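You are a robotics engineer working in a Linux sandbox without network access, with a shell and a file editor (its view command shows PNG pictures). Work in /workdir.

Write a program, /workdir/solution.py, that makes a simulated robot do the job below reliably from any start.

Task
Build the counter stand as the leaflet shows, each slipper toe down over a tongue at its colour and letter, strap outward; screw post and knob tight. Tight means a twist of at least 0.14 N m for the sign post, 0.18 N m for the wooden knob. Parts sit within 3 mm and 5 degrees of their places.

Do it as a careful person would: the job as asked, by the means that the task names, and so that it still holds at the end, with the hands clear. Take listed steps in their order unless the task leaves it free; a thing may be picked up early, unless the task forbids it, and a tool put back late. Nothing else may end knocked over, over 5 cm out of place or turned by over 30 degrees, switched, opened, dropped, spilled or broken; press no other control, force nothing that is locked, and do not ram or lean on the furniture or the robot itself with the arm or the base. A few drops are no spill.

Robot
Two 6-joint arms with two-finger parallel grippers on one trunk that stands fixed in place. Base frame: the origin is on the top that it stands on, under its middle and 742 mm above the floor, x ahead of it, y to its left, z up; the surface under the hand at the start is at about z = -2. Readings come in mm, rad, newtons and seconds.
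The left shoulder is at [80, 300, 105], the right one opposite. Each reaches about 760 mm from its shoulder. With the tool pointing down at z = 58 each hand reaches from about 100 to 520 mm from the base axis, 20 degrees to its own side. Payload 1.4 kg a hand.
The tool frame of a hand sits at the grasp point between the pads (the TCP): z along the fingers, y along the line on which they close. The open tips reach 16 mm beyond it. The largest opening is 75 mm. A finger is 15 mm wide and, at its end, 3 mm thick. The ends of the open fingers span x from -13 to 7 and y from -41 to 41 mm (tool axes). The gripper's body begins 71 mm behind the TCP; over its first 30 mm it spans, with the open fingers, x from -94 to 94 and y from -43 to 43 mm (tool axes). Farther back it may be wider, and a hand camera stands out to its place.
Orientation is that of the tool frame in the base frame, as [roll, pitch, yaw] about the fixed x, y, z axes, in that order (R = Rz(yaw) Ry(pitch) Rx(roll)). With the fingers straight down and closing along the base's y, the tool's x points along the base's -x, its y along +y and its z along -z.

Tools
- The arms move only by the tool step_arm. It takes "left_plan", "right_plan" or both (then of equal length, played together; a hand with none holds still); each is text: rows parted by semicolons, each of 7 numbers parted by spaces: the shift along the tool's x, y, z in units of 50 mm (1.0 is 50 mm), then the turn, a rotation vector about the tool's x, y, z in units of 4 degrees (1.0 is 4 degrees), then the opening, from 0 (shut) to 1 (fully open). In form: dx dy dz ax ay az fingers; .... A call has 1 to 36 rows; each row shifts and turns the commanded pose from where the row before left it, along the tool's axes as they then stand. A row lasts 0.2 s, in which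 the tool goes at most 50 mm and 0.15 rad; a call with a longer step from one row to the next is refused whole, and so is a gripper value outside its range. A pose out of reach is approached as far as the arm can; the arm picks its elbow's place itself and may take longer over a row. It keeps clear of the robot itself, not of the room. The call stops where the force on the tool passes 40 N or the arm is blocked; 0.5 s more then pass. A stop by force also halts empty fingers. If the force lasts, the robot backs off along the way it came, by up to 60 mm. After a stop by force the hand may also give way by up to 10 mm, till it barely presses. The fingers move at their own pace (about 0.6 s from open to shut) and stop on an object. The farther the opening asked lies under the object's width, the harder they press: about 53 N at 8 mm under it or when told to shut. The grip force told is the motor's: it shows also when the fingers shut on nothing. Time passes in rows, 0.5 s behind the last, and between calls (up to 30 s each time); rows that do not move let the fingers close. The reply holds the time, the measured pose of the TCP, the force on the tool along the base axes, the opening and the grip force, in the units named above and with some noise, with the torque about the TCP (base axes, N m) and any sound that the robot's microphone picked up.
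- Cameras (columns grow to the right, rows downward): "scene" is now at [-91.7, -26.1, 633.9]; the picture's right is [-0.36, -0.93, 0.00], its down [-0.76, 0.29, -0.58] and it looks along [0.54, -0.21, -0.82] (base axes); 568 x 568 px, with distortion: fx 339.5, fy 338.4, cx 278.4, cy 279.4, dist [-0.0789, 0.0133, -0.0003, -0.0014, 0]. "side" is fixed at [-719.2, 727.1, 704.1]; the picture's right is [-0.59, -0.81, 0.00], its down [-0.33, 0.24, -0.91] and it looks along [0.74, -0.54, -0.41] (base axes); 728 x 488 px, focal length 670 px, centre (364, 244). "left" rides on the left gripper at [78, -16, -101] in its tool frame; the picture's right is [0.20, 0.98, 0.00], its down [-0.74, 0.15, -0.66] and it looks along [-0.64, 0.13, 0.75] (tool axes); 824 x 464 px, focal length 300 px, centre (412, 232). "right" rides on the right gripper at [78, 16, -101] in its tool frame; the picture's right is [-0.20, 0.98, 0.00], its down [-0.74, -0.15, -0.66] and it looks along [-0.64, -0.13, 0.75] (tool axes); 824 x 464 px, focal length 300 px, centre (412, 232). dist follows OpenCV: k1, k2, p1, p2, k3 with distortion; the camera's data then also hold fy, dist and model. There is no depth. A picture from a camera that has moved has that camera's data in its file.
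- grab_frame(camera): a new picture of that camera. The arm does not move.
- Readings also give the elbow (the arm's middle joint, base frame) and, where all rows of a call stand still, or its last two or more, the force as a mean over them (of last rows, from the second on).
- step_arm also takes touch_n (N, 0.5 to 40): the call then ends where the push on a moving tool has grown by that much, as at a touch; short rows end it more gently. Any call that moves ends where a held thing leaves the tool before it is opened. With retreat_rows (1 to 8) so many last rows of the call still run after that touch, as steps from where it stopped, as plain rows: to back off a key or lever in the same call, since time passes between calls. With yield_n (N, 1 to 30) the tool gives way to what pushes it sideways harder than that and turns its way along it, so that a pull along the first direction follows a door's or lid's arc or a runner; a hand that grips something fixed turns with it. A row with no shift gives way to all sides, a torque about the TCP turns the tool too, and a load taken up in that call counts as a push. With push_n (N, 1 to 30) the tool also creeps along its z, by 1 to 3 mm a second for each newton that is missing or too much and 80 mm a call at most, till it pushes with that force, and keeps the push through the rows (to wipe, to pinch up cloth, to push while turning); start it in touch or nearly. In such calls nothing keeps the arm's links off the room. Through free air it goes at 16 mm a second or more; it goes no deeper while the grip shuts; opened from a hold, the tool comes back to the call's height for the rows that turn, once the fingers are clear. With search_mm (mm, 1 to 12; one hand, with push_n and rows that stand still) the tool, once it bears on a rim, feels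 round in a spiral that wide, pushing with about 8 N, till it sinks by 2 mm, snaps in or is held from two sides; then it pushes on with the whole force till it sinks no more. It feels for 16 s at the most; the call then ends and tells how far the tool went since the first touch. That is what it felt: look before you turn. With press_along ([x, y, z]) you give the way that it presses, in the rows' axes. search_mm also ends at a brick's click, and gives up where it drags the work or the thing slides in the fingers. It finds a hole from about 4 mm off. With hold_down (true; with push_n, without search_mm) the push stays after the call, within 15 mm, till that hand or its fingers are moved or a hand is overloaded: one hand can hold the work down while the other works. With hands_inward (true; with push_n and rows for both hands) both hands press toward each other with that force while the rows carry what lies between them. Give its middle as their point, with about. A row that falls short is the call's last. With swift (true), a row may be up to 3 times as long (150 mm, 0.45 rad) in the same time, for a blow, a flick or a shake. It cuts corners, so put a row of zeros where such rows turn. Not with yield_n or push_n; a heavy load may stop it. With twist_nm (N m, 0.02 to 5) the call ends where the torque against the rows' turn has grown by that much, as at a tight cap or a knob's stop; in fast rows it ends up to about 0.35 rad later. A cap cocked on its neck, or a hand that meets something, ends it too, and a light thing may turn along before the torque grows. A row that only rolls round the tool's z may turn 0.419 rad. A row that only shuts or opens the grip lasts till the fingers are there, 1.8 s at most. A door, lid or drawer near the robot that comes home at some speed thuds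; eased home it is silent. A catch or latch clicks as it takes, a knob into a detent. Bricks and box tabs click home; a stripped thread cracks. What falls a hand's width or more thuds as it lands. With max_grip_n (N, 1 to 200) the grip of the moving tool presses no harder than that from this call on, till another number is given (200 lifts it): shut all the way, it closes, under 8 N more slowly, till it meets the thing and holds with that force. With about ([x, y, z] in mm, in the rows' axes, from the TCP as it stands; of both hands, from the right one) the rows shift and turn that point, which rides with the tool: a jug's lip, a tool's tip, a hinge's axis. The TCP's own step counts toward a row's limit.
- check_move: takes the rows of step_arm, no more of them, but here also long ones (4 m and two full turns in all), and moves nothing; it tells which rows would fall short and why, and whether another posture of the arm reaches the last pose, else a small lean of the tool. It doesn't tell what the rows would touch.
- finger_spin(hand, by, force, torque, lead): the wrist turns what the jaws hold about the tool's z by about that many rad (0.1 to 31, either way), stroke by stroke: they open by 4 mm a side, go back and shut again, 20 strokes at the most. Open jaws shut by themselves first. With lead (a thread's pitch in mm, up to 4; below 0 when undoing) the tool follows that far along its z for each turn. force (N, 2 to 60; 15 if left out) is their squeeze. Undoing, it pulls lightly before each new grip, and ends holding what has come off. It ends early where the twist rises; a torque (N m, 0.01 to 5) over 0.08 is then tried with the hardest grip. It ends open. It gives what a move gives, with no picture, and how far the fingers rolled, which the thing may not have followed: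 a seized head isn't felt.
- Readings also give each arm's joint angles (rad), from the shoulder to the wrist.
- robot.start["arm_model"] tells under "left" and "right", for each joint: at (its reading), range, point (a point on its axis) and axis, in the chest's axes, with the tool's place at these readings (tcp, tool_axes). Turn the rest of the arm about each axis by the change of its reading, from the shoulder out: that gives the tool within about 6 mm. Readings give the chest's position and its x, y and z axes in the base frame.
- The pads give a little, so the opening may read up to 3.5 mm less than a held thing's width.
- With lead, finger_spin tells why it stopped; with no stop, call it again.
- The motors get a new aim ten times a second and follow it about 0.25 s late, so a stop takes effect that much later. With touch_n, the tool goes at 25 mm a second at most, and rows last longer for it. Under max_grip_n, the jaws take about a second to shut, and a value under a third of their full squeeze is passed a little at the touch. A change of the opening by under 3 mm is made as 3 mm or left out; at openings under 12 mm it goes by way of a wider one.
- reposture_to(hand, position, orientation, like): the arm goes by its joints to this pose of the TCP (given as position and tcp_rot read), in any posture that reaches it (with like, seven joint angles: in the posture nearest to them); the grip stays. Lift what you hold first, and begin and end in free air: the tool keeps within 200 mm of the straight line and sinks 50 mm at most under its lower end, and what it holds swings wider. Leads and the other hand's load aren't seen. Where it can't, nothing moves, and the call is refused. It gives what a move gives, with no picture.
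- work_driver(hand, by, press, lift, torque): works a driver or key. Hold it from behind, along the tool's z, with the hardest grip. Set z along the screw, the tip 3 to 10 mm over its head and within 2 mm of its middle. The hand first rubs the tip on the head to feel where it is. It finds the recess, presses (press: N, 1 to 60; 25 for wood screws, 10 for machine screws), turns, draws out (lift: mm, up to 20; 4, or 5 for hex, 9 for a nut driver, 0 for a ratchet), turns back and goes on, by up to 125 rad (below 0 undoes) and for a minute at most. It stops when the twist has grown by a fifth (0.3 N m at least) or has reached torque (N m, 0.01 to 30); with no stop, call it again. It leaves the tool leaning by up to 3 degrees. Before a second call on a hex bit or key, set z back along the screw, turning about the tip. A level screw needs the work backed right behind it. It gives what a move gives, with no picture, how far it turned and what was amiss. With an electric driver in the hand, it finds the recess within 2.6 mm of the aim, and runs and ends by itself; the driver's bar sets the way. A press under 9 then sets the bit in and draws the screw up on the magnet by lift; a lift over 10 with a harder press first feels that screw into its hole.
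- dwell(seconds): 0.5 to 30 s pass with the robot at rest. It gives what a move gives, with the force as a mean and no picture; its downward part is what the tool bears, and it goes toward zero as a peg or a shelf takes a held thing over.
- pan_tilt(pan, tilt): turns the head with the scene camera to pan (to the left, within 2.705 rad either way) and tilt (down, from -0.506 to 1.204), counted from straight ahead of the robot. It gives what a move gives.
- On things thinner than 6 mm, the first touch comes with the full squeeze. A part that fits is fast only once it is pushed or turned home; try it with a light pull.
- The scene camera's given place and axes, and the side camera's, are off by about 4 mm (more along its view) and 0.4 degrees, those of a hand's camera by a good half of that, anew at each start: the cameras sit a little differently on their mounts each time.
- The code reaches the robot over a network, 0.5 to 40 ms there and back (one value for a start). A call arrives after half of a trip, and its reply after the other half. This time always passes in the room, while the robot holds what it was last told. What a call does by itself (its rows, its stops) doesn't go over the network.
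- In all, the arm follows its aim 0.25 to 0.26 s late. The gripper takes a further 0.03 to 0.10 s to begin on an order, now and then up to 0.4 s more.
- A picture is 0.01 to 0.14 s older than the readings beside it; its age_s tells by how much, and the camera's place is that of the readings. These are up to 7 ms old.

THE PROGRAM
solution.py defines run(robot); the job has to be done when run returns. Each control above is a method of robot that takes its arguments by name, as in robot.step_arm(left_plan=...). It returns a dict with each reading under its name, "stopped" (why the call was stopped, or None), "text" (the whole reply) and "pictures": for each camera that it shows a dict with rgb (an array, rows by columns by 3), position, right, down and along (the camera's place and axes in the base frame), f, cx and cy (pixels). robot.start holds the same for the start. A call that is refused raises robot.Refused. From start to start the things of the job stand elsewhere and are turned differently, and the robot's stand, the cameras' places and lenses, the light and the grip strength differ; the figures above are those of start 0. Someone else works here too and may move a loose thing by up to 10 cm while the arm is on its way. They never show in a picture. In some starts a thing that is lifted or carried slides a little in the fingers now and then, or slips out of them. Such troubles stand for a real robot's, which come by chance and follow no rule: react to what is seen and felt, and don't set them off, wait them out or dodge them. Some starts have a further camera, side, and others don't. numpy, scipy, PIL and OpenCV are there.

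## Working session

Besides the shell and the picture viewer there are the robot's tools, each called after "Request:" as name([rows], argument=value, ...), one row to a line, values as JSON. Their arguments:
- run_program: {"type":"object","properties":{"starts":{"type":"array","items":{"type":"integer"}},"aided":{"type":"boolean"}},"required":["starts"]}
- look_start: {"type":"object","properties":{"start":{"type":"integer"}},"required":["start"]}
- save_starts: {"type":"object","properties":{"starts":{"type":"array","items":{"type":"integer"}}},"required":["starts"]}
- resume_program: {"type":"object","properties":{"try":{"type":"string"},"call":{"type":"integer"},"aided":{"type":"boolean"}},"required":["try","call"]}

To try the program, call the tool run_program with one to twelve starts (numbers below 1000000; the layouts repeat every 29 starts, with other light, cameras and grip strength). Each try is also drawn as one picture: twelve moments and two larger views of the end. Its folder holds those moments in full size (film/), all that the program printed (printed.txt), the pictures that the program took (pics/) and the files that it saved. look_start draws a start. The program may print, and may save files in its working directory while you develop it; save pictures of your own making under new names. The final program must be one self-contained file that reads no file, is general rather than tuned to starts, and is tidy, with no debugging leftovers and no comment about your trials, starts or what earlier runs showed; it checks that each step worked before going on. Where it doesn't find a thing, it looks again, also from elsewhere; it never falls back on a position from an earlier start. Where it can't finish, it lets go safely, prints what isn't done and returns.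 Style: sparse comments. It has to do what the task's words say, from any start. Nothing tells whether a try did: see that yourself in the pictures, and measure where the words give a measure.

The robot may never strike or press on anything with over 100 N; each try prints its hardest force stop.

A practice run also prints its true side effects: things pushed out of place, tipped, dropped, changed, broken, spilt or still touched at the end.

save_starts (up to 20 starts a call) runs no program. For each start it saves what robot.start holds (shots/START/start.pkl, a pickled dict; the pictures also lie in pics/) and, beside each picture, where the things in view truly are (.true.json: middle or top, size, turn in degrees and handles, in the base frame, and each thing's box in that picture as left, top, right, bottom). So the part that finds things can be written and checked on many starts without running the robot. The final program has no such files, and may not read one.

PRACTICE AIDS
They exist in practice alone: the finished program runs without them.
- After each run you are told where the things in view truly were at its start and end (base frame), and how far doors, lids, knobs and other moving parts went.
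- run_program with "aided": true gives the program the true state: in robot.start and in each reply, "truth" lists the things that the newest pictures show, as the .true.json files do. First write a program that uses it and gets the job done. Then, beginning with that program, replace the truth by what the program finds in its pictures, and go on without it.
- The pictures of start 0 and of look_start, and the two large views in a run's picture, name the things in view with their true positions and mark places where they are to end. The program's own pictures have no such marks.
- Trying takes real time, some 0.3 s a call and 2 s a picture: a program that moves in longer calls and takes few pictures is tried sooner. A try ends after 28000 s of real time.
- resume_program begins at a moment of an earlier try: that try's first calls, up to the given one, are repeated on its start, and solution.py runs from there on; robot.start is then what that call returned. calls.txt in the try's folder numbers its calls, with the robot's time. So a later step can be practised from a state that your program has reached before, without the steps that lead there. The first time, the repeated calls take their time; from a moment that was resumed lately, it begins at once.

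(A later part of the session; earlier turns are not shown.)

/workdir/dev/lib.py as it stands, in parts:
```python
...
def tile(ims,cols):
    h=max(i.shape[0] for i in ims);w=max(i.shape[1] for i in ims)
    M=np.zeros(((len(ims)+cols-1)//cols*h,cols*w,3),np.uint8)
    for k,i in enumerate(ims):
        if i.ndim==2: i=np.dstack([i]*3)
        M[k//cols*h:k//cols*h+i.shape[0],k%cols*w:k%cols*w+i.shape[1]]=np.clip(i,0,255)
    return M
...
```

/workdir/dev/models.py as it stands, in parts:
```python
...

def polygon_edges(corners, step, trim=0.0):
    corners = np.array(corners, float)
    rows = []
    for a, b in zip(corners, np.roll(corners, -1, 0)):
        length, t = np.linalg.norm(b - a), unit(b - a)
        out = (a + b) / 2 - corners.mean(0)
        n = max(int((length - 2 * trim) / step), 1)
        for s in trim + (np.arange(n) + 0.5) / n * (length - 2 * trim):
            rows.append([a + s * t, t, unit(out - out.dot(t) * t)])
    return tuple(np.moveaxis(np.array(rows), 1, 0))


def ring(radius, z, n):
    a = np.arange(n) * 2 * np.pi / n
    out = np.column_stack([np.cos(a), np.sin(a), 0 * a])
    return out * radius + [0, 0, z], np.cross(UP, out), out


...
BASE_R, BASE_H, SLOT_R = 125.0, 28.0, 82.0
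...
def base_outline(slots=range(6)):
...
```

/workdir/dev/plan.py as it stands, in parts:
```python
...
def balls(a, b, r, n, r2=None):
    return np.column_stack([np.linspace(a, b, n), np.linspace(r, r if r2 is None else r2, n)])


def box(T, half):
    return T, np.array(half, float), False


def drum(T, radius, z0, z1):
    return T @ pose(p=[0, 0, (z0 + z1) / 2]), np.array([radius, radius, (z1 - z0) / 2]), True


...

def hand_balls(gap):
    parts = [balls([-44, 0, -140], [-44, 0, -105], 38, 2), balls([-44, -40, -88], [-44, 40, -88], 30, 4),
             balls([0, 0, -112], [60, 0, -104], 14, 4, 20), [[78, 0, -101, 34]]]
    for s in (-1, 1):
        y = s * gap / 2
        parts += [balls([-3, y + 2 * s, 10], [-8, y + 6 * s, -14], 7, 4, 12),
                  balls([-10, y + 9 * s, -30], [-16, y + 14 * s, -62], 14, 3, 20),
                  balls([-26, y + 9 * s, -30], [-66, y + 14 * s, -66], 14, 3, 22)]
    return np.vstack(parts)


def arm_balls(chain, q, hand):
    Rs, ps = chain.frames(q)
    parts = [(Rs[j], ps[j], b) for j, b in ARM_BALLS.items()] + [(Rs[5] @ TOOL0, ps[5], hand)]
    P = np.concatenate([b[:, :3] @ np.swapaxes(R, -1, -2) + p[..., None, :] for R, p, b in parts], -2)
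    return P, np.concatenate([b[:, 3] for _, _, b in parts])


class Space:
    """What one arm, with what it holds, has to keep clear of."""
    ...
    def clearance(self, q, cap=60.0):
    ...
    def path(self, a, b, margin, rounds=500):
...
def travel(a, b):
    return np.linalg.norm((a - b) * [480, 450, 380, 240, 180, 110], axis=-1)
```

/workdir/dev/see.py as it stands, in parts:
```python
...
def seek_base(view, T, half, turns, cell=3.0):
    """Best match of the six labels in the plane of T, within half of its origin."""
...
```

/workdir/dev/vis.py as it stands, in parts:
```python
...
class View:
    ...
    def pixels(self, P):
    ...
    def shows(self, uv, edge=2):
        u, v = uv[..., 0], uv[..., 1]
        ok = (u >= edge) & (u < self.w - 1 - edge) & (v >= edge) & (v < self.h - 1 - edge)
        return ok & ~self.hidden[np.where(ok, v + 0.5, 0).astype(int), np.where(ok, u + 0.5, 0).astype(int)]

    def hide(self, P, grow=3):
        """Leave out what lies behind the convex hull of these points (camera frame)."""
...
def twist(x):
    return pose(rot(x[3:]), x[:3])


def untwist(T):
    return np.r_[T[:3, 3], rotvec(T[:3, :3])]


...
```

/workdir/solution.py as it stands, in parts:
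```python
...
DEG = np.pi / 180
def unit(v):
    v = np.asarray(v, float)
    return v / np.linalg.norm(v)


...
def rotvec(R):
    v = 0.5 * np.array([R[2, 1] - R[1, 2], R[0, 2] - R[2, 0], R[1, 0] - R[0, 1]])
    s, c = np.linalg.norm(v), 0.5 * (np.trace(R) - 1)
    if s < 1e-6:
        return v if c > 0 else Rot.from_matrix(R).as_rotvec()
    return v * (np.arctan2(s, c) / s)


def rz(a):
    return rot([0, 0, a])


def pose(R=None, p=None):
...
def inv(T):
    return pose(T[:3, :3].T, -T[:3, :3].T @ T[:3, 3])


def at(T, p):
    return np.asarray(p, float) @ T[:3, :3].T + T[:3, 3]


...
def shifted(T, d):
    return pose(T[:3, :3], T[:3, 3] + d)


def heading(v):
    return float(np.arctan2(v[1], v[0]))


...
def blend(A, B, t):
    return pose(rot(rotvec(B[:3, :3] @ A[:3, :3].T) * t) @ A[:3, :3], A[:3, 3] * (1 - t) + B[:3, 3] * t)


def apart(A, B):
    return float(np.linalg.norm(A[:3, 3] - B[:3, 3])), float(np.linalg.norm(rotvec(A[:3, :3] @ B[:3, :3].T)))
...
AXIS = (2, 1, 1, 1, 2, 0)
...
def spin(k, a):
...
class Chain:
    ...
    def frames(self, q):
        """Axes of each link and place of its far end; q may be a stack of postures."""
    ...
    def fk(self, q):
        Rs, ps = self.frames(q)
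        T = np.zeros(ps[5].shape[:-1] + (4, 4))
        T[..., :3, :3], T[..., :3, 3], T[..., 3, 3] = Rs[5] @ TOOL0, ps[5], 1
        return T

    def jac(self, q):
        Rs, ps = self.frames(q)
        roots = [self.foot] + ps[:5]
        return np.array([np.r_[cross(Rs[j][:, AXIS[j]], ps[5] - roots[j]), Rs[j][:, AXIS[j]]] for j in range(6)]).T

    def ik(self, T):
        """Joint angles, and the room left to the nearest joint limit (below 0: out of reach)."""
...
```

```bash
cd /workdir
cat >> dev/models.py <<'E'


# Finger edges of the right hand, y from the pad outward; the left hand is its mirror image.
FINGER_EDGES = {
    1: [([-13.9, -0.2, 8.9], [-42.1, 1.0, -31.0], -1), ([7.7, 1.9, 12.3], [7.7, 5.7, -8.7], 1),
        ([8.1, 7.1, -15.6], [8.1, 19.2, -44.5], 1)],
    -1: [([-13.6, 0.8, 8.7], [-42.5, 1.0, -30.6], -1), ([8.1, 1.45, 12.3], [8.1, 5.25, -8.7], 1),
         ([8.4, 6.6, -15.8], [8.4, 18.7, -44.7], 1), ([-0.1, 0.2, 15.4], [-7.8, 0.2, 12.1], -1)]}


def finger_outline(side, gap):
    rows = []
    for s, edges in FINGER_EDGES.items():
        flip = np.array([1, s * side, 1])
        for a, b, out in edges:
            a, b = (np.array([a, b]) + [0, gap / 2, 0]) * flip
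            if out > 0 or gap > 40:
                rows += [[p, unit(b - a), flip * [0, out, 0]] for p in np.linspace(a, b, int(np.linalg.norm(b - a) / 1.5))]
    return lambda eye: [("dark", *np.moveaxis(np.array(rows), 1, 0))]


def hand_hulls(side, gap):
    tip = [[8, 0, 16], [8, 2, 16], [-10, 0, 14], [-10, 2, 14], [8, 0, -12], [8, 6, -12], [-29, 0, -12], [-29, 6, -12]]
    hulls = [corners([-75, -46, -130], [-14, 46, -71])]
    for s, z in ((1, -62), (-1, -71)):
        root = tip[4:] + [[8, 21, -49], [9, 21, z], [10, 0, z], [-71, 0, -71], [-71, 21, -71]]
        plate = corners([-75, 0, -82], [-25, 21, -64]) if s > 0 else corners([-30, -31, -72], [8, 21, -63])
        hulls += [(np.array(h) + [0, gap / 2, 0]) * [1, s * side, 1] for h in (tip, root, plate)]
    return hulls
E
python3 - <<'E'
s=open('dev/models.py').read()
s=s.replace("def ring(",'''def corners(lo, hi):
    return np.array([[x, y, z] for x in (lo[0], hi[0]) for y in (lo[1], hi[1]) for z in (lo[2], hi[2])], float)


def ring(''',1).replace("def polygon_edges(corners,","def polygon_edges(loop,").replace("corners = np.array(corners, float)","loop = np.array(loop, float)").replace("zip(corners, np.roll(corners, -1, 0))","zip(loop, np.roll(loop, -1, 0))").replace("corners.mean(0)","loop.mean(0)")
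open('dev/models.py','w').write(s)
s=open('dev/plan.py').read()
a=s.index('def hand_balls'); b=s.index('def arm_balls')
s=s[:a]+'''PALM_BALLS = np.vstack([balls([-44, 0, -140], [-44, 0, -108], 36, 2), balls([-24, -30, -84], [-24, 30, -84], 20, 3),
                        balls([-64, -30, -84], [-64, 30, -84], 20, 3), balls([0, 0, -112], [55, 0, -104], 12, 4, 20),
                        [[82, -12, -105, 24], [82, 12, -105, 24]]])
FINGER_BALLS = np.vstack([balls([4, 1.5, 12], [2, 3, -10], 4.5, 4, 6), balls([-7, 1.5, 10], [-21, 3, -11], 4.5, 4, 6),
                          balls([-1, 5, -22], [-5, 10, -58], 9, 3, 15), balls([-25, 5, -22], [-58, 10, -66], 9, 4, 17),
                          [[-25, 10, -52, 14]]])


def hand_balls(gap):
    finger = FINGER_BALLS + [0, gap / 2, 0, 0]
    return np.vstack([PALM_BALLS, finger, finger * [1, -1, 1, 1]])


'''+s[b:]
open('dev/plan.py','w').write(s)
E
cat > dev/arm.py <<'E'
# The arms: self-calibration on the base's labels, motion with the joints' friction allowed for, and looking.

class Trouble(Exception):
    pass


def note(*what):  # DEV
    pass  # DEV


def gravity_torque(chain, q):
    Rs, ps = chain.frames(q)
    roots = [chain.foot] + ps[:5]
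    masses = [(1, 1.47, [0, 0, -132]), (2, 0.98, [-125, 0, -6]), (3, 0.47, [-20, 0, 55]), (4, 0.4, [35, 0, 0]),
              (5, 0.7, [-86, 0, 41])]
    torque = np.zeros(np.shape(q))
    for k, mass, where in masses:
        p = ps[k] + Rs[k] @ np.array(where, float)
        for j in range(1, k + 1):
            d, a = p - roots[j], Rs[j][..., AXIS[j]]
            torque[..., j] += mass * 9.81e-3 * (d[..., 0] * a[..., 1] - d[..., 1] * a[..., 0])
    return torque


class Calibration:
    """Kalman filter over each arm's joint offsets, passing joint errors, camera mount and sag, and the base's pose."""

    PASSING = np.array([0.8, 1.0, 1.0, 1.2, 1.5, 1.5]) * 1e-3
    ARM = np.r_[0.015, 0.015, 0.02, 0.04, 0.04, 0.04, PASSING, 1.6, 1.6, 3, [0.003] * 3, 1e-6, 4e-4, 8e-4, 1.5e-3, 1e-6, 1e-6]

    def __init__(self):
        self.x = np.zeros(52)
        self.P = np.diag(np.r_[self.ARM, self.ARM, 1, 1, 1, 1] ** 2)

    def base(self, x=None):
        x = self.x if x is None else x
        return pose(rz(x[51]), x[48:51])

    def set_base(self, T, spread):
        self.x[48:] = [*T[:3, 3], heading(T[:3, 0])]
        self.P[48:], self.P[:, 48:] = 0, 0
        self.P[48:, 48:] = np.diag(np.square(spread))

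    def moved(self, arm, amount):
        i, keep = arm.slot + 6 + np.arange(6), np.exp(-amount / 0.5 - 0.03)
        self.x[i] *= keep
        self.P[i] *= keep
        self.P[:, i] *= keep
        self.P[i, i] += (1 - keep ** 2) * self.PASSING ** 2

    def update(self, predict, seen, info, gate=np.inf):
        noise = np.linalg.inv(info + np.diag([1e-4] * 3 + [1.0] * 3))
        x = self.x
        for _ in range(2):
            guess = inv(predict(x))
            J = np.array([untwist(guess @ predict(x + d)) for d in np.eye(52) * 1e-5]).T / 1e-5
            miss = untwist(guess @ seen) + J @ (x - self.x)
            S = np.linalg.inv(J @ self.P @ J.T + noise)
            K = self.P @ J.T @ S
            x = self.x + K @ miss
        self.surprise = miss @ S @ miss
        if self.surprise > gate:
            return False
        A = np.eye(52) - K @ J
        self.x, self.P = x, A @ self.P @ A.T + K @ noise @ K.T
        return True


class Arm:
    SAG = np.array([0, 0.6, 0.5, 5.7, 3.0, 0]) * 1e-3
    PLAY = np.array([2.5, 0.6, 0.4, 0.4, 0.8, 0.6]) * 1e-3
    LAG = np.array([4.0, 12.0, 11.0, 11.0, 7.0, 7.0]) * 1e-3

    def __init__(self, rig, name):
        self.rig, self.name, self.chain, self.motors = rig, name, Chain(name), Chain(name)
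        self.slot = 0 if name == "left" else 24
        self.slack, self.held, self.cast, self.opening = np.zeros(6), None, None, 75.0
        self.read(rig.robot.start)
        self.aim, self.last = self.reading.copy(), self.reading.copy()
        self.told_mount = inv(self.motors.fk(self.reading)) @ View(rig.robot.start["pictures"][name]).told
        self.set_limits()

    def read(self, reply):
        T = pose(Rot.from_euler("xyz", reply[self.name + "_tcp_rot"]).as_matrix(), reply[self.name + "_position"])
        self.reading = self.motors.ik(T)[0]
        self.gap, self.squeeze = reply[self.name + "_finger_gap"], reply[self.name + "_finger_force"]
        self.force, self.torque = (np.array(reply[self.name + k]) for k in ("_contact_force", "_torque"))

    def set_limits(self):
        offset = self.rig.cal.x[self.slot:self.slot + 6]
        self.chain.lo = self.motors.lo + np.maximum(offset, -0.02) + 0.02
        self.chain.hi = self.motors.hi + np.minimum(offset, 0.02) - 0.02

    def error(self, q, x=None, load=None):
        x = (self.rig.cal.x if x is None else x)[self.slot:]
        load = gravity_torque(self.motors, q) if load is None else load
        return x[:6] + x[6:12] + (self.SAG + x[18:24]) * load + np.tanh(load / 0.05) * [0, 0, 0, 0, 0.0015, 0]

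    def mount(self, x=None):
        return self.told_mount @ twist((self.rig.cal.x if x is None else x)[self.slot + 12:self.slot + 18])

    @property
    def q(self):
        return self.reading + self.slack + self.error(self.reading)

    @property
    def T(self):
        return self.chain.fk(self.q)

    @property
    def other(self):
        return self.rig.arms[self.name == "left"]

    def body(self, gap=None, load=None):
        hand = hand_balls(self.gap if gap is None else gap)
        if load is None and gap is None and self.held:
            load = self.held.balls(self.held.grip)
        return hand if load is None else np.vstack([hand, load])

    def space(self, hand=None, ignore=(), other=None):
        solids = [s for name, group in self.rig.solids().items() if name not in ignore for s in group]
        other = arm_balls(self.other.chain, self.other.q, self.other.body()) if other is None else other
        return Space(self.chain, self.body() if hand is None else hand, solids, other, self.rig.floor)

    def send(self, aims, rest=1, **options):
        """Play motor aims as rows; tells why the arm stopped, if it did."""
        aims = np.clip(np.reshape(aims, (-1, 6)), self.motors.lo, self.motors.hi)
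        steps, last = [], self.aim
        for aim in aims:
            far, turn = apart(*self.motors.fk(np.array([last, aim])))
            steps += list(np.linspace(last, aim, int(max(far / 46, turn / 0.14)) + 2)[1:])
            last = aim
        steps += [last] * rest
        for i in range(0, len(steps), 36):
            part = np.array([self.aim] + steps[i:i + 36])
            Ts = self.motors.fk(part)
            rows = [np.r_[untwist(inv(a) @ b) / [50, 50, 50, 4 * DEG, 4 * DEG, 4 * DEG], self.opening / 75]
                    for a, b in zip(Ts, Ts[1:])]
            plan = ";".join(" ".join("%.6f" % v for v in row) for row in rows)
            reply = self.rig.call("step_arm", **{self.name + "_plan": plan}, **options)
            self.aim = part[-1]
            if "commanded pose is now the measured" in reply["text"]:
                self.aim = self.reading.copy()
            self.track(part if not reply["stopped"] else part[:0])
            if reply["stopped"]:
                note(self.name, reply["stopped"])
                return reply["stopped"]
        return None

    def track(self, aims):
        amount = 0
        for aim in [*aims, None]:
            now = self.reading if aim is None else np.clip(self.last, aim - 1.6 * self.LAG, aim + 1.6 * self.LAG)
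            self.slack = np.clip(self.slack - (now - self.last), -self.PLAY, self.PLAY)
            amount += np.linalg.norm(now - self.last)
            self.last = now
        self.rig.cal.moved(self, amount)

    def aims_for(self, qs):
        """Motor aims that lead each joint by its friction, so that the links pass through qs."""
        qs = np.array(qs)
        before = np.vstack([self.q, qs[:-1]])
        lead, slack, aims = np.clip(self.aim - self.reading, -self.LAG, self.LAG), self.slack, []
        for q, step in zip(qs - self.error(qs), qs - before):
            share = np.clip(np.abs(step) / 0.0015, 0, 1)
            lead = lead + share * (np.sign(step) * self.LAG - lead)
            slack = slack + share * (-np.sign(step) * self.PLAY - slack)
            aims.append(q - slack + lead)
        return np.array(aims)

    def follow(self, way, pace=44.0):
        qs = []
        for a, b in zip(way, way[1:]):
            Ts = self.chain.fk(np.linspace(a, b, 7))
            length = 6 * max(max(d, t * 320) for d, t in map(apart, Ts, Ts[1:]))
            qs += [a + (b - a) * s for s in eased(max(length, travel(a, b) / 2), pace)]
        stop = self.send(self.aims_for(qs))
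        if stop:
            raise Trouble("the %s arm was stopped on its way" % self.name)

    def goto(self, q, margin=22, ignore=()):
        space = self.space(ignore=ignore)
        way = space.path(self.q, q, margin, 150) or space.path(self.q, q, margin / 2, 400)
        if way is None:
            raise Trouble("no clear way for the %s arm" % self.name)
        self.follow(way, 32 if self.held else 44)

    def through(self, Ts, rest=1, **options):
        qs, room = self.chain.ik(np.array(Ts))
        if room.min() < -0.03:
            raise Trouble("out of the %s arm's reach" % self.name)
        return self.send(self.aims_for(qs), rest, **options)

    def line(self, T, pace=15.0, **options):
        start = self.T
        far, turn = apart(start, T)
        return self.through([blend(start, T, s) for s in eased(max(far, turn * 200), pace)], **options)

    def settle(self, T, within=0.5, point=(0, 0, 0), tries=5):
        """Creep to T joint by joint, learning how far each aim has to lead."""
        lag = np.array([self.LAG, self.LAG]) * 0.8
        for _ in range(tries):
            now = self.T
            if np.linalg.norm(at(now, point) - at(T, point)) < within and apart(now, T)[1] < max(within * DEG, 0.006):
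                return True
            need, before = self.chain.ik(T)[0] - self.q, self.reading
            way, j = np.sign(need) * (np.abs(need) > 0.0004), np.arange(6)
            side, lead = (way > 0).astype(int), self.aim - before
            push = np.maximum(lag[side, j], np.minimum(way * lead, 2 * self.LAG))
            step = need + self.slack + way * self.PLAY
            first = np.where(way != 0, before + way * push, before + 0.6 * lead)
            last = first + step * np.abs(way)
            self.send(np.linspace(first, last, 2 + min(int(np.abs(need).max() / 0.006), 8)))
            went = (self.reading - before) * way
            lag[side, j] = np.where(way == 0, lag[side, j], (self.aim - self.reading) * way + (went < 0.0004) * 0.15 * self.LAG)
            lag = np.clip(lag, 0, 3 * self.LAG)
            note("   settle", need * 1000, went * 1000, (self.aim - self.reading) * 1000, at(self.T, point) - at(T, point))
        return np.linalg.norm(at(self.T, point) - at(T, point)) < within

    def jaws(self, gap, **options):
        self.opening = float(np.clip(gap, 0, 75))
        return self.send([], 2, **options)

    def look(self):
        pic = self.rig.robot.grab_frame(camera=self.name)["pictures"][self.name]
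        view = View(pic, self.cast)
        for hull in hand_hulls(self.chain.side, self.gap):
            view.hide(at(inv(self.mount()), hull))
        view.T = self.T @ self.mount()
        self.rig.record(view, pic, self)  # DEV
        return view

    def fit_mount(self):
        view = self.look()
        view.hidden[:] = False
        outline = finger_outline(self.chain.side, self.gap)
        fit = Fit(outline, [(view, np.eye(4))], inv(self.mount()), [3, 3, 3, 0.3, 0.3, 0.3], (14, 8, 4, 2, 2))
        note(self.name, "mount", fit.share, fit.x)
        return fit.share > 0.6 and self.rig.cal.update(lambda x: inv(self.mount(x)), fit.T, fit.info)

    def viewpoints(self, points, near, far, low=40, high=90, toward=None, count=6000):
        """Postures from which all the points show in the hand's picture."""
        rng, middle = self.rig.rng, np.mean(points, 0)
        turn = rng.uniform(-np.pi, np.pi, count) if toward is None else toward[0] + toward[1] * rng.uniform(-1, 1, count)
        R = spin(2, turn) @ spin(1, (90 + rng.uniform(low, high, count)) * DEG) @ spin(2, rng.uniform(-np.pi, np.pi, count))
        C = np.tile(np.eye(4), (count, 1, 1))
        C[:, :3, 3] = middle - R[:, :, 2] * rng.uniform(near, far, (count, 1))
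        C[:, :3, :3] = R @ spin(1, rng.uniform(-0.5, 0.5, count)) @ spin(0, rng.uniform(-0.5, -0.1, count))
        q, room = self.chain.ik(C @ inv(self.mount()))
        q, C = q[room > 0.05], C[room > 0.05]
        blank = View(self.rig.robot.start["pictures"][self.name], np.zeros(3))
        for hull in hand_hulls(self.chain.side, self.gap):
            blank.hide(at(inv(self.mount()), hull), 8)
        P = (points - C[:, None, :3, 3]) @ C[:, :3, :3]
        ok = (blank.shows(blank.pixels(P), 12) & (P[..., 2] > 50)).all(1)
        return q[ok], C[ok]

    def take_best(self, q, cost, margin=25):
        space = self.space()
        order = np.argsort(cost)[:300]
        for i in range(0, len(order), 20):
            some = q[order[i:i + 20]]
            for goal in some[space.clearance(some) > margin][:1]:
                way = space.path(self.q, goal, min(margin, 22), 80)
                if way:
                    self.follow(way, 32 if self.held else 44)
                    return True
        return False

    def park(self):
        self.goto(self.parked())

    def parked(self):
        return np.array([-self.chain.side * 1.2, -0.9, 1.5, 1.0, 0, 0])


def eased(length, pace):
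    """Shares of a way, in steps of at most pace, with a gentle start and end."""
    for n in range(1, 400):
        k = np.arange(n)
        speed = np.minimum(np.minimum((k + 1) / 2, ((n - k) / 4) ** 1.4), 1)
        if speed.sum() * pace >= length:
            break
    return np.cumsum(speed) / speed.sum()


class Rig:
    def __init__(self, robot):
        self.robot, self.cal, self.rng = robot, Calibration(), np.random.default_rng(1)
        self.arms = [Arm(self, "left"), Arm(self, "right")]
        self.things, self.reply = {}, robot.start
        self.fixed = {"mast": [drum(pose(), 62, -20, 130), drum(pose(p=[-45, 0, 0]), 65, 130, 800)]}

    @property
    def floor(self):
        return self.cal.x[50] - BASE_H

    def record(self, *a):  # DEV
        pass  # DEV

    def call(self, name, **arguments):
        self.reply = getattr(self.robot, name)(**arguments)
        for arm in self.arms:
            arm.read(self.reply)
        return self.reply

    def solids(self):
        out = dict(self.fixed, base=[drum(self.cal.base(), BASE_R, -BASE_H, 0)])
        out.update({name: t.solids(t.T) for name, t in self.things.items() if t.T is not None and not t.hand})
        return out

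    def sight_base(self, arm, view, rough=False, slots=range(6)):
        """Correct the arm's calibration by the base in this picture."""
        guess = self.cal.base()
        if rough:
            guess = seek_base(view, guess, 70, [0])[1]
            guess = Fit(base_outline([]), [(view, view.T)], guess, [15, 15, 15, 4, 4, 4], (12, 8, 5, 4)).T
        fit = Fit(base_outline(slots), [(view, view.T)], guess, [5, 5, 5, 1, 1, 1], (4, 3, 2, 2))
        q, load = arm.reading + arm.slack, gravity_torque(arm.motors, arm.reading)

        def predict(x):
            return inv(arm.chain.fk(q + arm.error(q, x, load)) @ arm.mount(x)) @ self.cal.base(x)

        ok = fit.met > 25 and fit.share > 0.5 and self.cal.update(predict, inv(view.T) @ fit.T, fit.info, 60)
        note("  base", arm.name, ok, round(fit.met), fit.share, fit.x * [1, 1, 1, 57, 57, 57], getattr(self.cal, "surprise", 0))
        view.T = arm.T @ arm.mount()
        return ok

    def calibrate(self, arm, count=6):
        points, used = at(self.cal.base(), ring(70, 0, 6)[0]), []
        for _ in range(count + 4):
            q, C = arm.viewpoints(points, 190, 420, 25, 90, count=20000)
            away = C[:, :3, 3] - self.cal.base()[:3, 3]
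            cost = np.linalg.norm(away, axis=1) + 0.5 * np.hypot(away[:, 0], away[:, 1]) + 0.1 * travel(q, arm.q)
            if used:
                cost -= 130 * np.min([np.linalg.norm((q - u) * [1, 1.5, 1.5, 1, 1, 0.7], axis=1) for u in used], 0)
            if arm.take_best(q, cost, 45 if len(used) < 2 else 30) and self.sight_base(arm, arm.look(), True):
                used.append(arm.q)
            if len(used) == count:
                break
        arm.set_limits()
        if len(used) < 3:
            raise Trouble("the %s hand's camera does not find the base" % arm.name)
E
cat > dev/devtools.py <<'E'

# ---- development only ----
import pickle, os, time, traceback
_LOG = open('log.txt', 'w'); _RIG = []
def _f(x):
    if isinstance(x, np.ndarray): return np.array2string(x, precision=2, suppress_small=True, max_line_width=300).replace('  ', ' ').replace('  ', ' ')
    if isinstance(x, (float, np.floating)): return '%.2f' % x
    return str(x)
def note(*a):
    _LOG.write('%6.1f ' % (_RIG[0].reply['time_s'] if _RIG else 0) + ' '.join(map(_f, a)) + '\n'); _LOG.flush()
class _Count:
    def __init__(s, r): s._r = r; s.n = 0; s.truth = r.start.get('truth'); s.start = r.start; s.Refused = r.Refused
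    def __getattr__(s, k):
        f = getattr(s._r, k)
        def g(**a):
            s.n += 1
            r = f(**a)
            if r.get('truth'): s.truth = r['truth']
            for key in r:
                if key not in s.start and not any(w in key for w in ('mean force', 'joints allow', 'taken', 'truth')): note('   reply:', key, r[key])
            return r
        return g
_init = Rig.__init__
def _init2(self, robot):
    _init(self, _Count(robot)); _RIG[:] = [self]; os.makedirs('views', exist_ok=True); self.tag = ''
Rig.__init__ = _init2
def _record(self, view, pic, arm):
    n = view.n = self.robot.n
    p = dict(pic); p['rgb'] = cv2.imencode('.jpg', p['rgb'], [cv2.IMWRITE_JPEG_QUALITY, 98, cv2.IMWRITE_JPEG_SAMPLING_FACTOR, cv2.IMWRITE_JPEG_SAMPLING_FACTOR_444])[1]
    pickle.dump(dict(pic=p, T=view.T, cam=arm.name if arm else 'scene', base=self.cal.base(), tag=self.tag, truth=self.robot.truth, cast=arm.cast if arm else None,
        arms={a.name: dict(T=a.T, q=a.q, mount=a.mount(), gap=a.gap) for a in self.arms},
        things={k: dict(T=t.T, grip=t.grip, hand=t.hand.name if t.hand else None, foot=getattr(t, 'foot', None)) for k, t in self.things.items()}), open('views/%04d.pkl' % n, 'wb'))
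    note('  pic', n, arm.name if arm else 'scene', self.tag)
Rig.record = _record
def tget(n): return [t for t in _RIG[0].robot.truth if n in t['name']]
def tpose(t): return pose(rz(t['yaw'] * DEG), t['centre'])
E
cat > dev/build.sh <<'E'
cd /workdir/dev; for f in geo kin plan vis models see arm job; do [ -f $f.py ] && { cat $f.py; echo; echo; }; done > ../solution.py; cat devtools.py "$@" >> ../solution.py; python3 -m py_compile ../solution.py
E
cat >> dev/lib.py <<'E'
def load(run,n=None):
    f=run if n is None else glob.glob(f'/workdir/runs/{run}*/views/{n:04d}.pkl')[0]
    d=pickle.load(open(f,'rb')); d['pic']['rgb']=cv2.imdecode(d['pic']['rgb'],1)
    v=View(d['pic'],d['cast']); v.T=d['T']; v.d=d; v.n=int(f[-8:-4])
    if d['cam']!='scene':
        a=d['arms'][d['cam']]
        for h in hand_hulls(1 if d['cam']=='right' else -1,a['gap']): v.hide(at(inv(a['mount']),h))
    return v
def tagged(run,tag):
    return [f for f in sorted(glob.glob(f'/workdir/runs/{run}*/views/*.pkl')) if tag in pickle.load(open(f,'rb'))['tag']]
E
cat > dev/tboot.py <<'E'
def boot(robot):
    rig = Rig(robot)
    rig.cal.set_base(shifted(tpose(tget('base')[0]), [0, 0, 8]), [8, 8, 4, .03])
    for i, t in enumerate(robot.start['truth']):
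        if 'base' not in t['name']: rig.fixed[t['name'] + str(i)] = [box(tpose(t), np.array(t['size']) / 2)]
    o = tget('orange left')[0]['centre']
    rig.fixed['leaflet'] = [box(pose(p=[o[0] + 230, o[1] + 20, 150]), [130, 260, 160]), box(pose(p=[850, 0, 500]), [80, 2000, 600])]
    for a in rig.arms: a.park()
    for a in rig.arms:
        a.fit_mount(); a.jaws(0); a.fit_mount(); rig.calibrate(a); a.park()
    note(rig.cal.x[:24] * 1000, rig.cal.x[24:48] * 1000, rig.cal.x[48:], rig.cal.x[51] / DEG, tget('base')[0])
    return rig
E
cat > dev/t4.py <<'E'
def run(robot):
    rig = boot(robot)
    rig.tag = 'scene'
    for pan in (-.8, 0, .8):
        rig.call('pan_tilt', pan=pan, tilt=.9); pic = rig.robot.grab_frame(camera='scene')['pictures']['scene']; rig.record(View(pic), pic, None)
    for name, N, near, far in (('teal right', 22, 130, 230), ('teal left', 10, 130, 230), ('knob', 5, 90, 200), ('stand sign', 5, 120, 220), ('post', 4, 200, 400), ('tongue', 6, 150, 300)):
        rig.tag = name; used = []
        for a in sorted(rig.arms, key=lambda a: np.linalg.norm(a.chain.foot - tget(name)[0]['centre']))[:2 if N > 20 else 1]:
            for k in range(N if not used else 8):
                t = tget(name)[len(tget(name)) // 2]; h = np.array(t['size']) / 2 * .9
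                q, C = a.viewpoints(at(tpose(t), corners(-h, h)), near, far, 3, 90, count=40000)
                d = C[:, :3, 3] - t['centre']; r = np.linalg.norm(d, axis=1); d /= r[:, None]
                cost = r / 500 - (np.min([np.linalg.norm(d - u, axis=1) for u in used], 0) if used else 0)
                if not a.take_best(q, cost, 20): break
                v = a.look(); used.append(unit(v.T[:3, 3] - t['centre']))
            a.park()
    B = rig.cal.base(); a = rig.arms[int(B[1, 3] < 0)]; rig.tag = 'settle'
    for k in range(4):
        q, C = a.viewpoints(at(B, ring(70, 0, 6)[0]), 190, 300)
        q = q[a.chain.room(q) > .2]
        a.take_best(q, rig.rng.random(len(q)), 40); rig.sight_base(a, a.look()); T = a.T
        for m in (5, 2, 1):
            T = shifted(T, rig.rng.normal(0, m, 3)); note('target', m)
            a.settle(T, .25, tries=7); rig.sight_base(a, a.look())
        for dz in (-5, -5, -5, 5, 5, 5):
            T = shifted(T, [0, 0, dz]); a.line(T, 3); note('line', a.T[:3, 3] - T[:3, 3], (a.aim - a.reading) * 1000)
    r = a.motors.fk(a.reading)
    for i in range(2):
        rig.call('reposture_to', hand=a.name, position=list(r[:3, 3]), orientation=list(Rot.from_matrix(r[:3, :3]).as_euler('xyz'))); note(rig.reply['text'][:300], apart(r, a.motors.fk(a.reading)))
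E
sh dev/build.sh tboot.py t4.py; rm -rf runs/00[35]*/pics runs/005*/film
```

```text
(no output)
```

Request:
run_program(starts=[18,20], aided=true)

```text
start 18: the program crashed; ended at 10 s after 6 calls; force stops 0; side effects: none; picture: runs/006_start18/film.png
truly, at the start (base frame, mm): stand base middle [375.0, 205.0, 14.0], turned -98.0 degrees; small orange right-foot slipper middle [368.0, -142.0, 18.0], turned 6.0 degrees; small orange left-foot slipper middle [492.0, 510.0, 18.0], turned -178.0 degrees; small purple right-foot slipper middle [136.0, 597.0, 18.0], turned 3.0 degrees; small purple left-foot slipper middle [578.0, -195.0, 18.0], turned 92.0 degrees; small teal right-foot slipper middle [258.0, -113.0, 18.0], turned 1.0 degrees; small teal left-foot slipper middle [398.0, 581.0, 18.0], turned -180.0 degrees; wooden tongue middle [196.0, 446.0, 60.0], turned -100.0 degrees; wooden tongue middle [229.0, 440.0, 60.0], turned -100.0 degrees; wooden tongue middle [269.0, 433.0, 60.0], turned -100.0 degrees; wooden tongue middle [314.0, 425.0, 60.0], turned -100.0 degrees; wooden tongue middle [354.0, 418.0, 60.0], turned -100.0 degrees; wooden tongue middle [387.0, 412.0, 60.0], turned -100.0 degrees; stand sign middle [276.0, 16.0, 19.0], turned -177.0 degrees; sign post middle [580.0, 118.0, 133.0], turned -128.0 degrees; wooden knob middle [131.0, 55.0, 8.0], turned -2.0 degrees
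truly, at the end (base frame, mm): stand base middle [375.0, 205.0, 14.0], turned -98.0 degrees; small orange right-foot slipper middle [368.0, -142.0, 18.0], turned 6.0 degrees; small orange left-foot slipper middle [492.0, 510.0, 18.0], turned -178.0 degrees; small purple right-foot slipper middle [136.0, 597.0, 18.0], turned 3.0 degrees; small purple left-foot slipper middle [578.0, -195.0, 18.0], turned 92.0 degrees; small teal right-foot slipper middle [258.0, -113.0, 18.0], turned 1.0 degrees; small teal left-foot slipper middle [398.0, 581.0, 18.0], turned -180.0 degrees; wooden tongue middle [196.0, 446.0, 60.0], turned -100.0 degrees; wooden tongue middle [229.0, 440.0, 60.0], turned -100.0 degrees; wooden tongue middle [269.0, 433.0, 60.0], turned -100.0 degrees; wooden tongue middle [314.0, 425.0, 60.0], turned -100.0 degrees; wooden tongue middle [354.0, 418.0, 60.0], turned -100.0 degrees; wooden tongue middle [387.0, 412.0, 60.0], turned -100.0 degrees; stand sign middle [276.0, 16.0, 19.0], turned -177.0 degrees; sign post middle [580.0, 118.0, 133.0], turned -128.0 degrees; wooden knob middle [131.0, 55.0, 8.0], turned -2.0 degrees
Traceback (most recent call last):
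  File "solution.py", line 974, in run
    rig = boot(robot)
  File "solution.py", line 970, in boot
    a.fit_mount(); a.jaws(0); a.fit_mount(); rig.calibrate(a); a.park()
                                             ~~~~~~~~~~~~~^^^
  File "solution.py", line 916, in calibrate
    if arm.take_best(q, cost, 45 if len(used) < 2 else 30) and self.sight_base(arm, arm.look(), True):
       ~~~~~~~~~~~~~^^^^^^^^^^^^^^^^^^^^^^^^^^^^^^^^^^^^^^
  File "solution.py", line 845, in take_best
    self.follow(way, 32 if self.held else 44)
    ~~~~~~~~~~~^^^^^^^^^^^^^^^^^^^^^^^^^^^^^^
  File "solution.py", line 756, in follow
    stop = self.send(self.aims_for(qs))
  File "solution.py", line 719, in send
    reply = self.rig.call("step_arm", **{self.name + "_plan": plan}, **options)
  File "solution.py", line 881, in call
    self.reply = getattr(self.robot, name)(**arguments)
                 ~~~~~~~~~~~~~~~~~~~~~~~~~^^^^^^^^^^^^^
  File "solution.py", line 941, in g
    r = f(**a)
Refused: row 1 steps farther than a row can; nothing moved

start 20: the program crashed; ended at 31 s after 18 calls; force stops 0; side effects: none; picture: runs/006_start20/film.png
truly, at the start (base frame, mm): stand base middle [279.0, -208.0, 15.0], turned -16.0 degrees; small orange right-foot slipper middle [297.0, -601.0, 19.0], turned -7.0 degrees; small orange left-foot slipper middle [471.0, 128.0, 19.0], turned 167.0 degrees; small purple right-foot slipper middle [230.0, 144.0, 19.0], turned 169.0 degrees; small purple left-foot slipper middle [467.0, -647.0, 19.0], turned 141.0 degrees; small teal right-foot slipper middle [55.0, -567.0, 19.0], turned 63.0 degrees; small teal left-foot slipper middle [338.0, 140.0, 19.0], turned -169.0 degrees; wooden tongue middle [286.0, 1.0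, 62.0], turned -99.0 degrees; wooden tongue middle [319.0, -4.0, 62.0], turned -99.0 degrees; wooden tongue middle [359.0, -10.0, 62.0], turned -99.0 degrees; wooden tongue middle [404.0, -17.0, 62.0], turned -99.0 degrees; wooden tongue middle [444.0, -23.0, 62.0], turned -99.0 degrees; wooden tongue middle [477.0, -29.0, 62.0], turned -99.0 degrees; stand sign middle [557.0, -250.0, 20.0], turned 111.0 degrees; sign post middle [486.0, -448.0, 135.0], turned -121.0 degrees; wooden knob middle [140.0, -423.0, 9.0], turned 16.0 degrees
truly, at the end (base frame, mm): stand base middle [279.0, -208.0, 15.0], turned -16.0 degrees; small orange right-foot slipper middle [297.0, -601.0, 19.0], turned -7.0 degrees; small orange left-foot slipper middle [471.0, 128.0, 19.0], turned 167.0 degrees; small purple right-foot slipper middle [230.0, 144.0, 19.0], turned 169.0 degrees; small purple left-foot slipper middle [467.0, -647.0, 19.0], turned 141.0 degrees; small teal right-foot slipper middle [55.0, -567.0, 19.0], turned 63.0 degrees; small teal left-foot slipper middle [338.0, 140.0, 19.0], turned -169.0 degrees; wooden tongue middle [286.0, 1.0, 62.0], turned -99.0 degrees; wooden tongue middle [319.0, -4.0, 62.0], turned -99.0 degrees; wooden tongue middle [359.0, -10.0, 62.0], turned -99.0 degrees; wooden tongue middle [404.0, -17.0, 62.0], turned -99.0 degrees; wooden tongue middle [444.0, -23.0, 62.0], turned -99.0 degrees; wooden tongue middle [477.0, -29.0, 62.0], turned -99.0 degrees; stand sign middle [557.0, -250.0, 20.0], turned 111.0 degrees; sign post middle [486.0, -448.0, 135.0], turned -121.0 degrees; wooden knob middle [140.0, -423.0, 9.0], turned 16.0 degrees
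Traceback (most recent call last):
  File "solution.py", line 974, in run
    rig = boot(robot)
  File "solution.py", line 970, in boot
    a.fit_mount(); a.jaws(0); a.fit_mount(); rig.calibrate(a); a.park()
                                             ~~~~~~~~~~~~~^^^
  File "solution.py", line 916, in calibrate
    if arm.take_best(q, cost, 45 if len(used) < 2 else 30) and self.sight_base(arm, arm.look(), True):
       ~~~~~~~~~~~~~^^^^^^^^^^^^^^^^^^^^^^^^^^^^^^^^^^^^^^
  File "solution.py", line 845, in take_best
    self.follow(way, 32 if self.held else 44)
    ~~~~~~~~~~~^^^^^^^^^^^^^^^^^^^^^^^^^^^^^^
  File "solution.py", line 756, in follow
    stop = self.send(self.aims_for(qs))
  File "solution.py", line 719, in send
    reply = self.rig.call("step_arm", **{self.name + "_plan": plan}, **options)
  File "solution.py", line 881, in call
    self.reply = getattr(self.robot, name)(**arguments)
                 ~~~~~~~~~~~~~~~~~~~~~~~~~^^^^^^^^^^^^^
  File "solution.py", line 941, in g
    r = f(**a)
Refused: row 3 steps farther than a row can; nothing moved
```

```bash
cd /workdir; grep -v ' pic ' runs/006_start18/log.txt | cut -c1-420 | head -64
```

```text
   8.5 left mount 0.98 [-1.53 4.63 3.53 0. 0. -0. ]
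   9.9 left mount 1.00 [-0.23 0.09 0.17 0. -0. -0. ]
```

```bash
cd /workdir; python3 - <<'E'
s=open('dev/arm.py').read()
s=s.replace("""        self.reading = self.motors.ik(T)[0]
""","""        s = self.motors.side
        q = (np.delete(reply[self.name + "_joint angles"], 2) - [0, 0, 0, 0, np.pi / 2, 0]) * [s, 1, 1, 1, -s, s]
        F, w = self.motors.fk(q), np.array([0.01, 0.01, 0.01, 1.5, 1.5, 1.5])
        J, miss = self.motors.jac(q) * w[:, None], np.r_[T[:3, 3] - F[:3, 3], rotvec(T[:3, :3] @ F[:3, :3].T)] * w
        self.reading = q + np.linalg.solve(J.T @ J + np.eye(6), J.T @ miss)
""").replace("1.2, -0.9, 1.5, 1.0, 0, 0]","1.2, -0.5, 1.5, 1.2, 0, 0]")
open('dev/arm.py','w').write(s)
s=open('dev/devtools.py').read()
s+='''def safe(f):
    def g(robot):
        try: f(robot)
        except BaseException:
            t = traceback.format_exc(); note(t); print('CRASH', t[-400:])
    return g
'''
open('dev/devtools.py','w').write(s)
E
sed -i 's|; python3 -m py_compile|; echo "run = safe(run)" >> ../solution.py; python3 -m py_compile|' dev/build.sh; sh dev/build.sh tboot.py t4.py
```

```text
(no output)
```

Request:
run_program(starts=[18], aided=true)

```text
start 18: the program ran to its end; ended at 440 s after 228 calls; force stops 0; side effects: none; picture: runs/007_start18/film.png
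truly, at the start (base frame, mm): stand base middle [375.0, 205.0, 14.0], turned -98.0 degrees; small orange right-foot slipper middle [368.0, -142.0, 18.0], turned 6.0 degrees; small orange left-foot slipper middle [492.0, 510.0, 18.0], turned -178.0 degrees; small purple right-foot slipper middle [136.0, 597.0, 18.0], turned 3.0 degrees; small purple left-foot slipper middle [578.0, -195.0, 18.0], turned 92.0 degrees; small teal right-foot slipper middle [258.0, -113.0, 18.0], turned 1.0 degrees; small teal left-foot slipper middle [398.0, 581.0, 18.0], turned -180.0 degrees; wooden tongue middle [196.0, 446.0, 60.0], turned -100.0 degrees; wooden tongue middle [229.0, 440.0, 60.0], turned -100.0 degrees; wooden tongue middle [269.0, 433.0, 60.0], turned -100.0 degrees; wooden tongue middle [314.0, 425.0, 60.0], turned -100.0 degrees; wooden tongue middle [354.0, 418.0, 60.0], turned -100.0 degrees; wooden tongue middle [387.0, 412.0, 60.0], turned -100.0 degrees; stand sign middle [276.0, 16.0, 19.0], turned -177.0 degrees; sign post middle [580.0, 118.0, 133.0], turned -128.0 degrees; wooden knob middle [131.0, 55.0, 8.0], turned -2.0 degrees
truly, at the end (base frame, mm): stand base middle [375.0, 205.0, 14.0], turned -98.0 degrees; small orange right-foot slipper middle [368.0, -142.0, 18.0], turned 6.0 degrees; small orange left-foot slipper middle [492.0, 510.0, 18.0], turned -178.0 degrees; small purple right-foot slipper middle [136.0, 597.0, 18.0], turned 3.0 degrees; small purple left-foot slipper middle [578.0, -195.0, 18.0], turned 92.0 degrees; small teal right-foot slipper middle [258.0, -113.0, 18.0], turned 1.0 degrees; small teal left-foot slipper middle [398.0, 581.0, 18.0], turned -180.0 degrees; wooden tongue middle [196.0, 446.0, 60.0], turned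 -100.0 degrees; wooden tongue middle [229.0, 440.0, 60.0], turned -100.0 degrees; wooden tongue middle [269.0, 433.0, 60.0], turned -100.0 degrees; wooden tongue middle [314.0, 425.0, 60.0], turned -100.0 degrees; wooden tongue middle [354.0, 418.0, 60.0], turned -100.0 degrees; wooden tongue middle [387.0, 412.0, 60.0], turned -100.0 degrees; stand sign middle [276.0, 16.0, 19.0], turned -177.0 degrees; sign post middle [580.0, 118.0, 133.0], turned -128.0 degrees; wooden knob middle [135.0, -37.0, 8.0], turned -3.0 degrees
```

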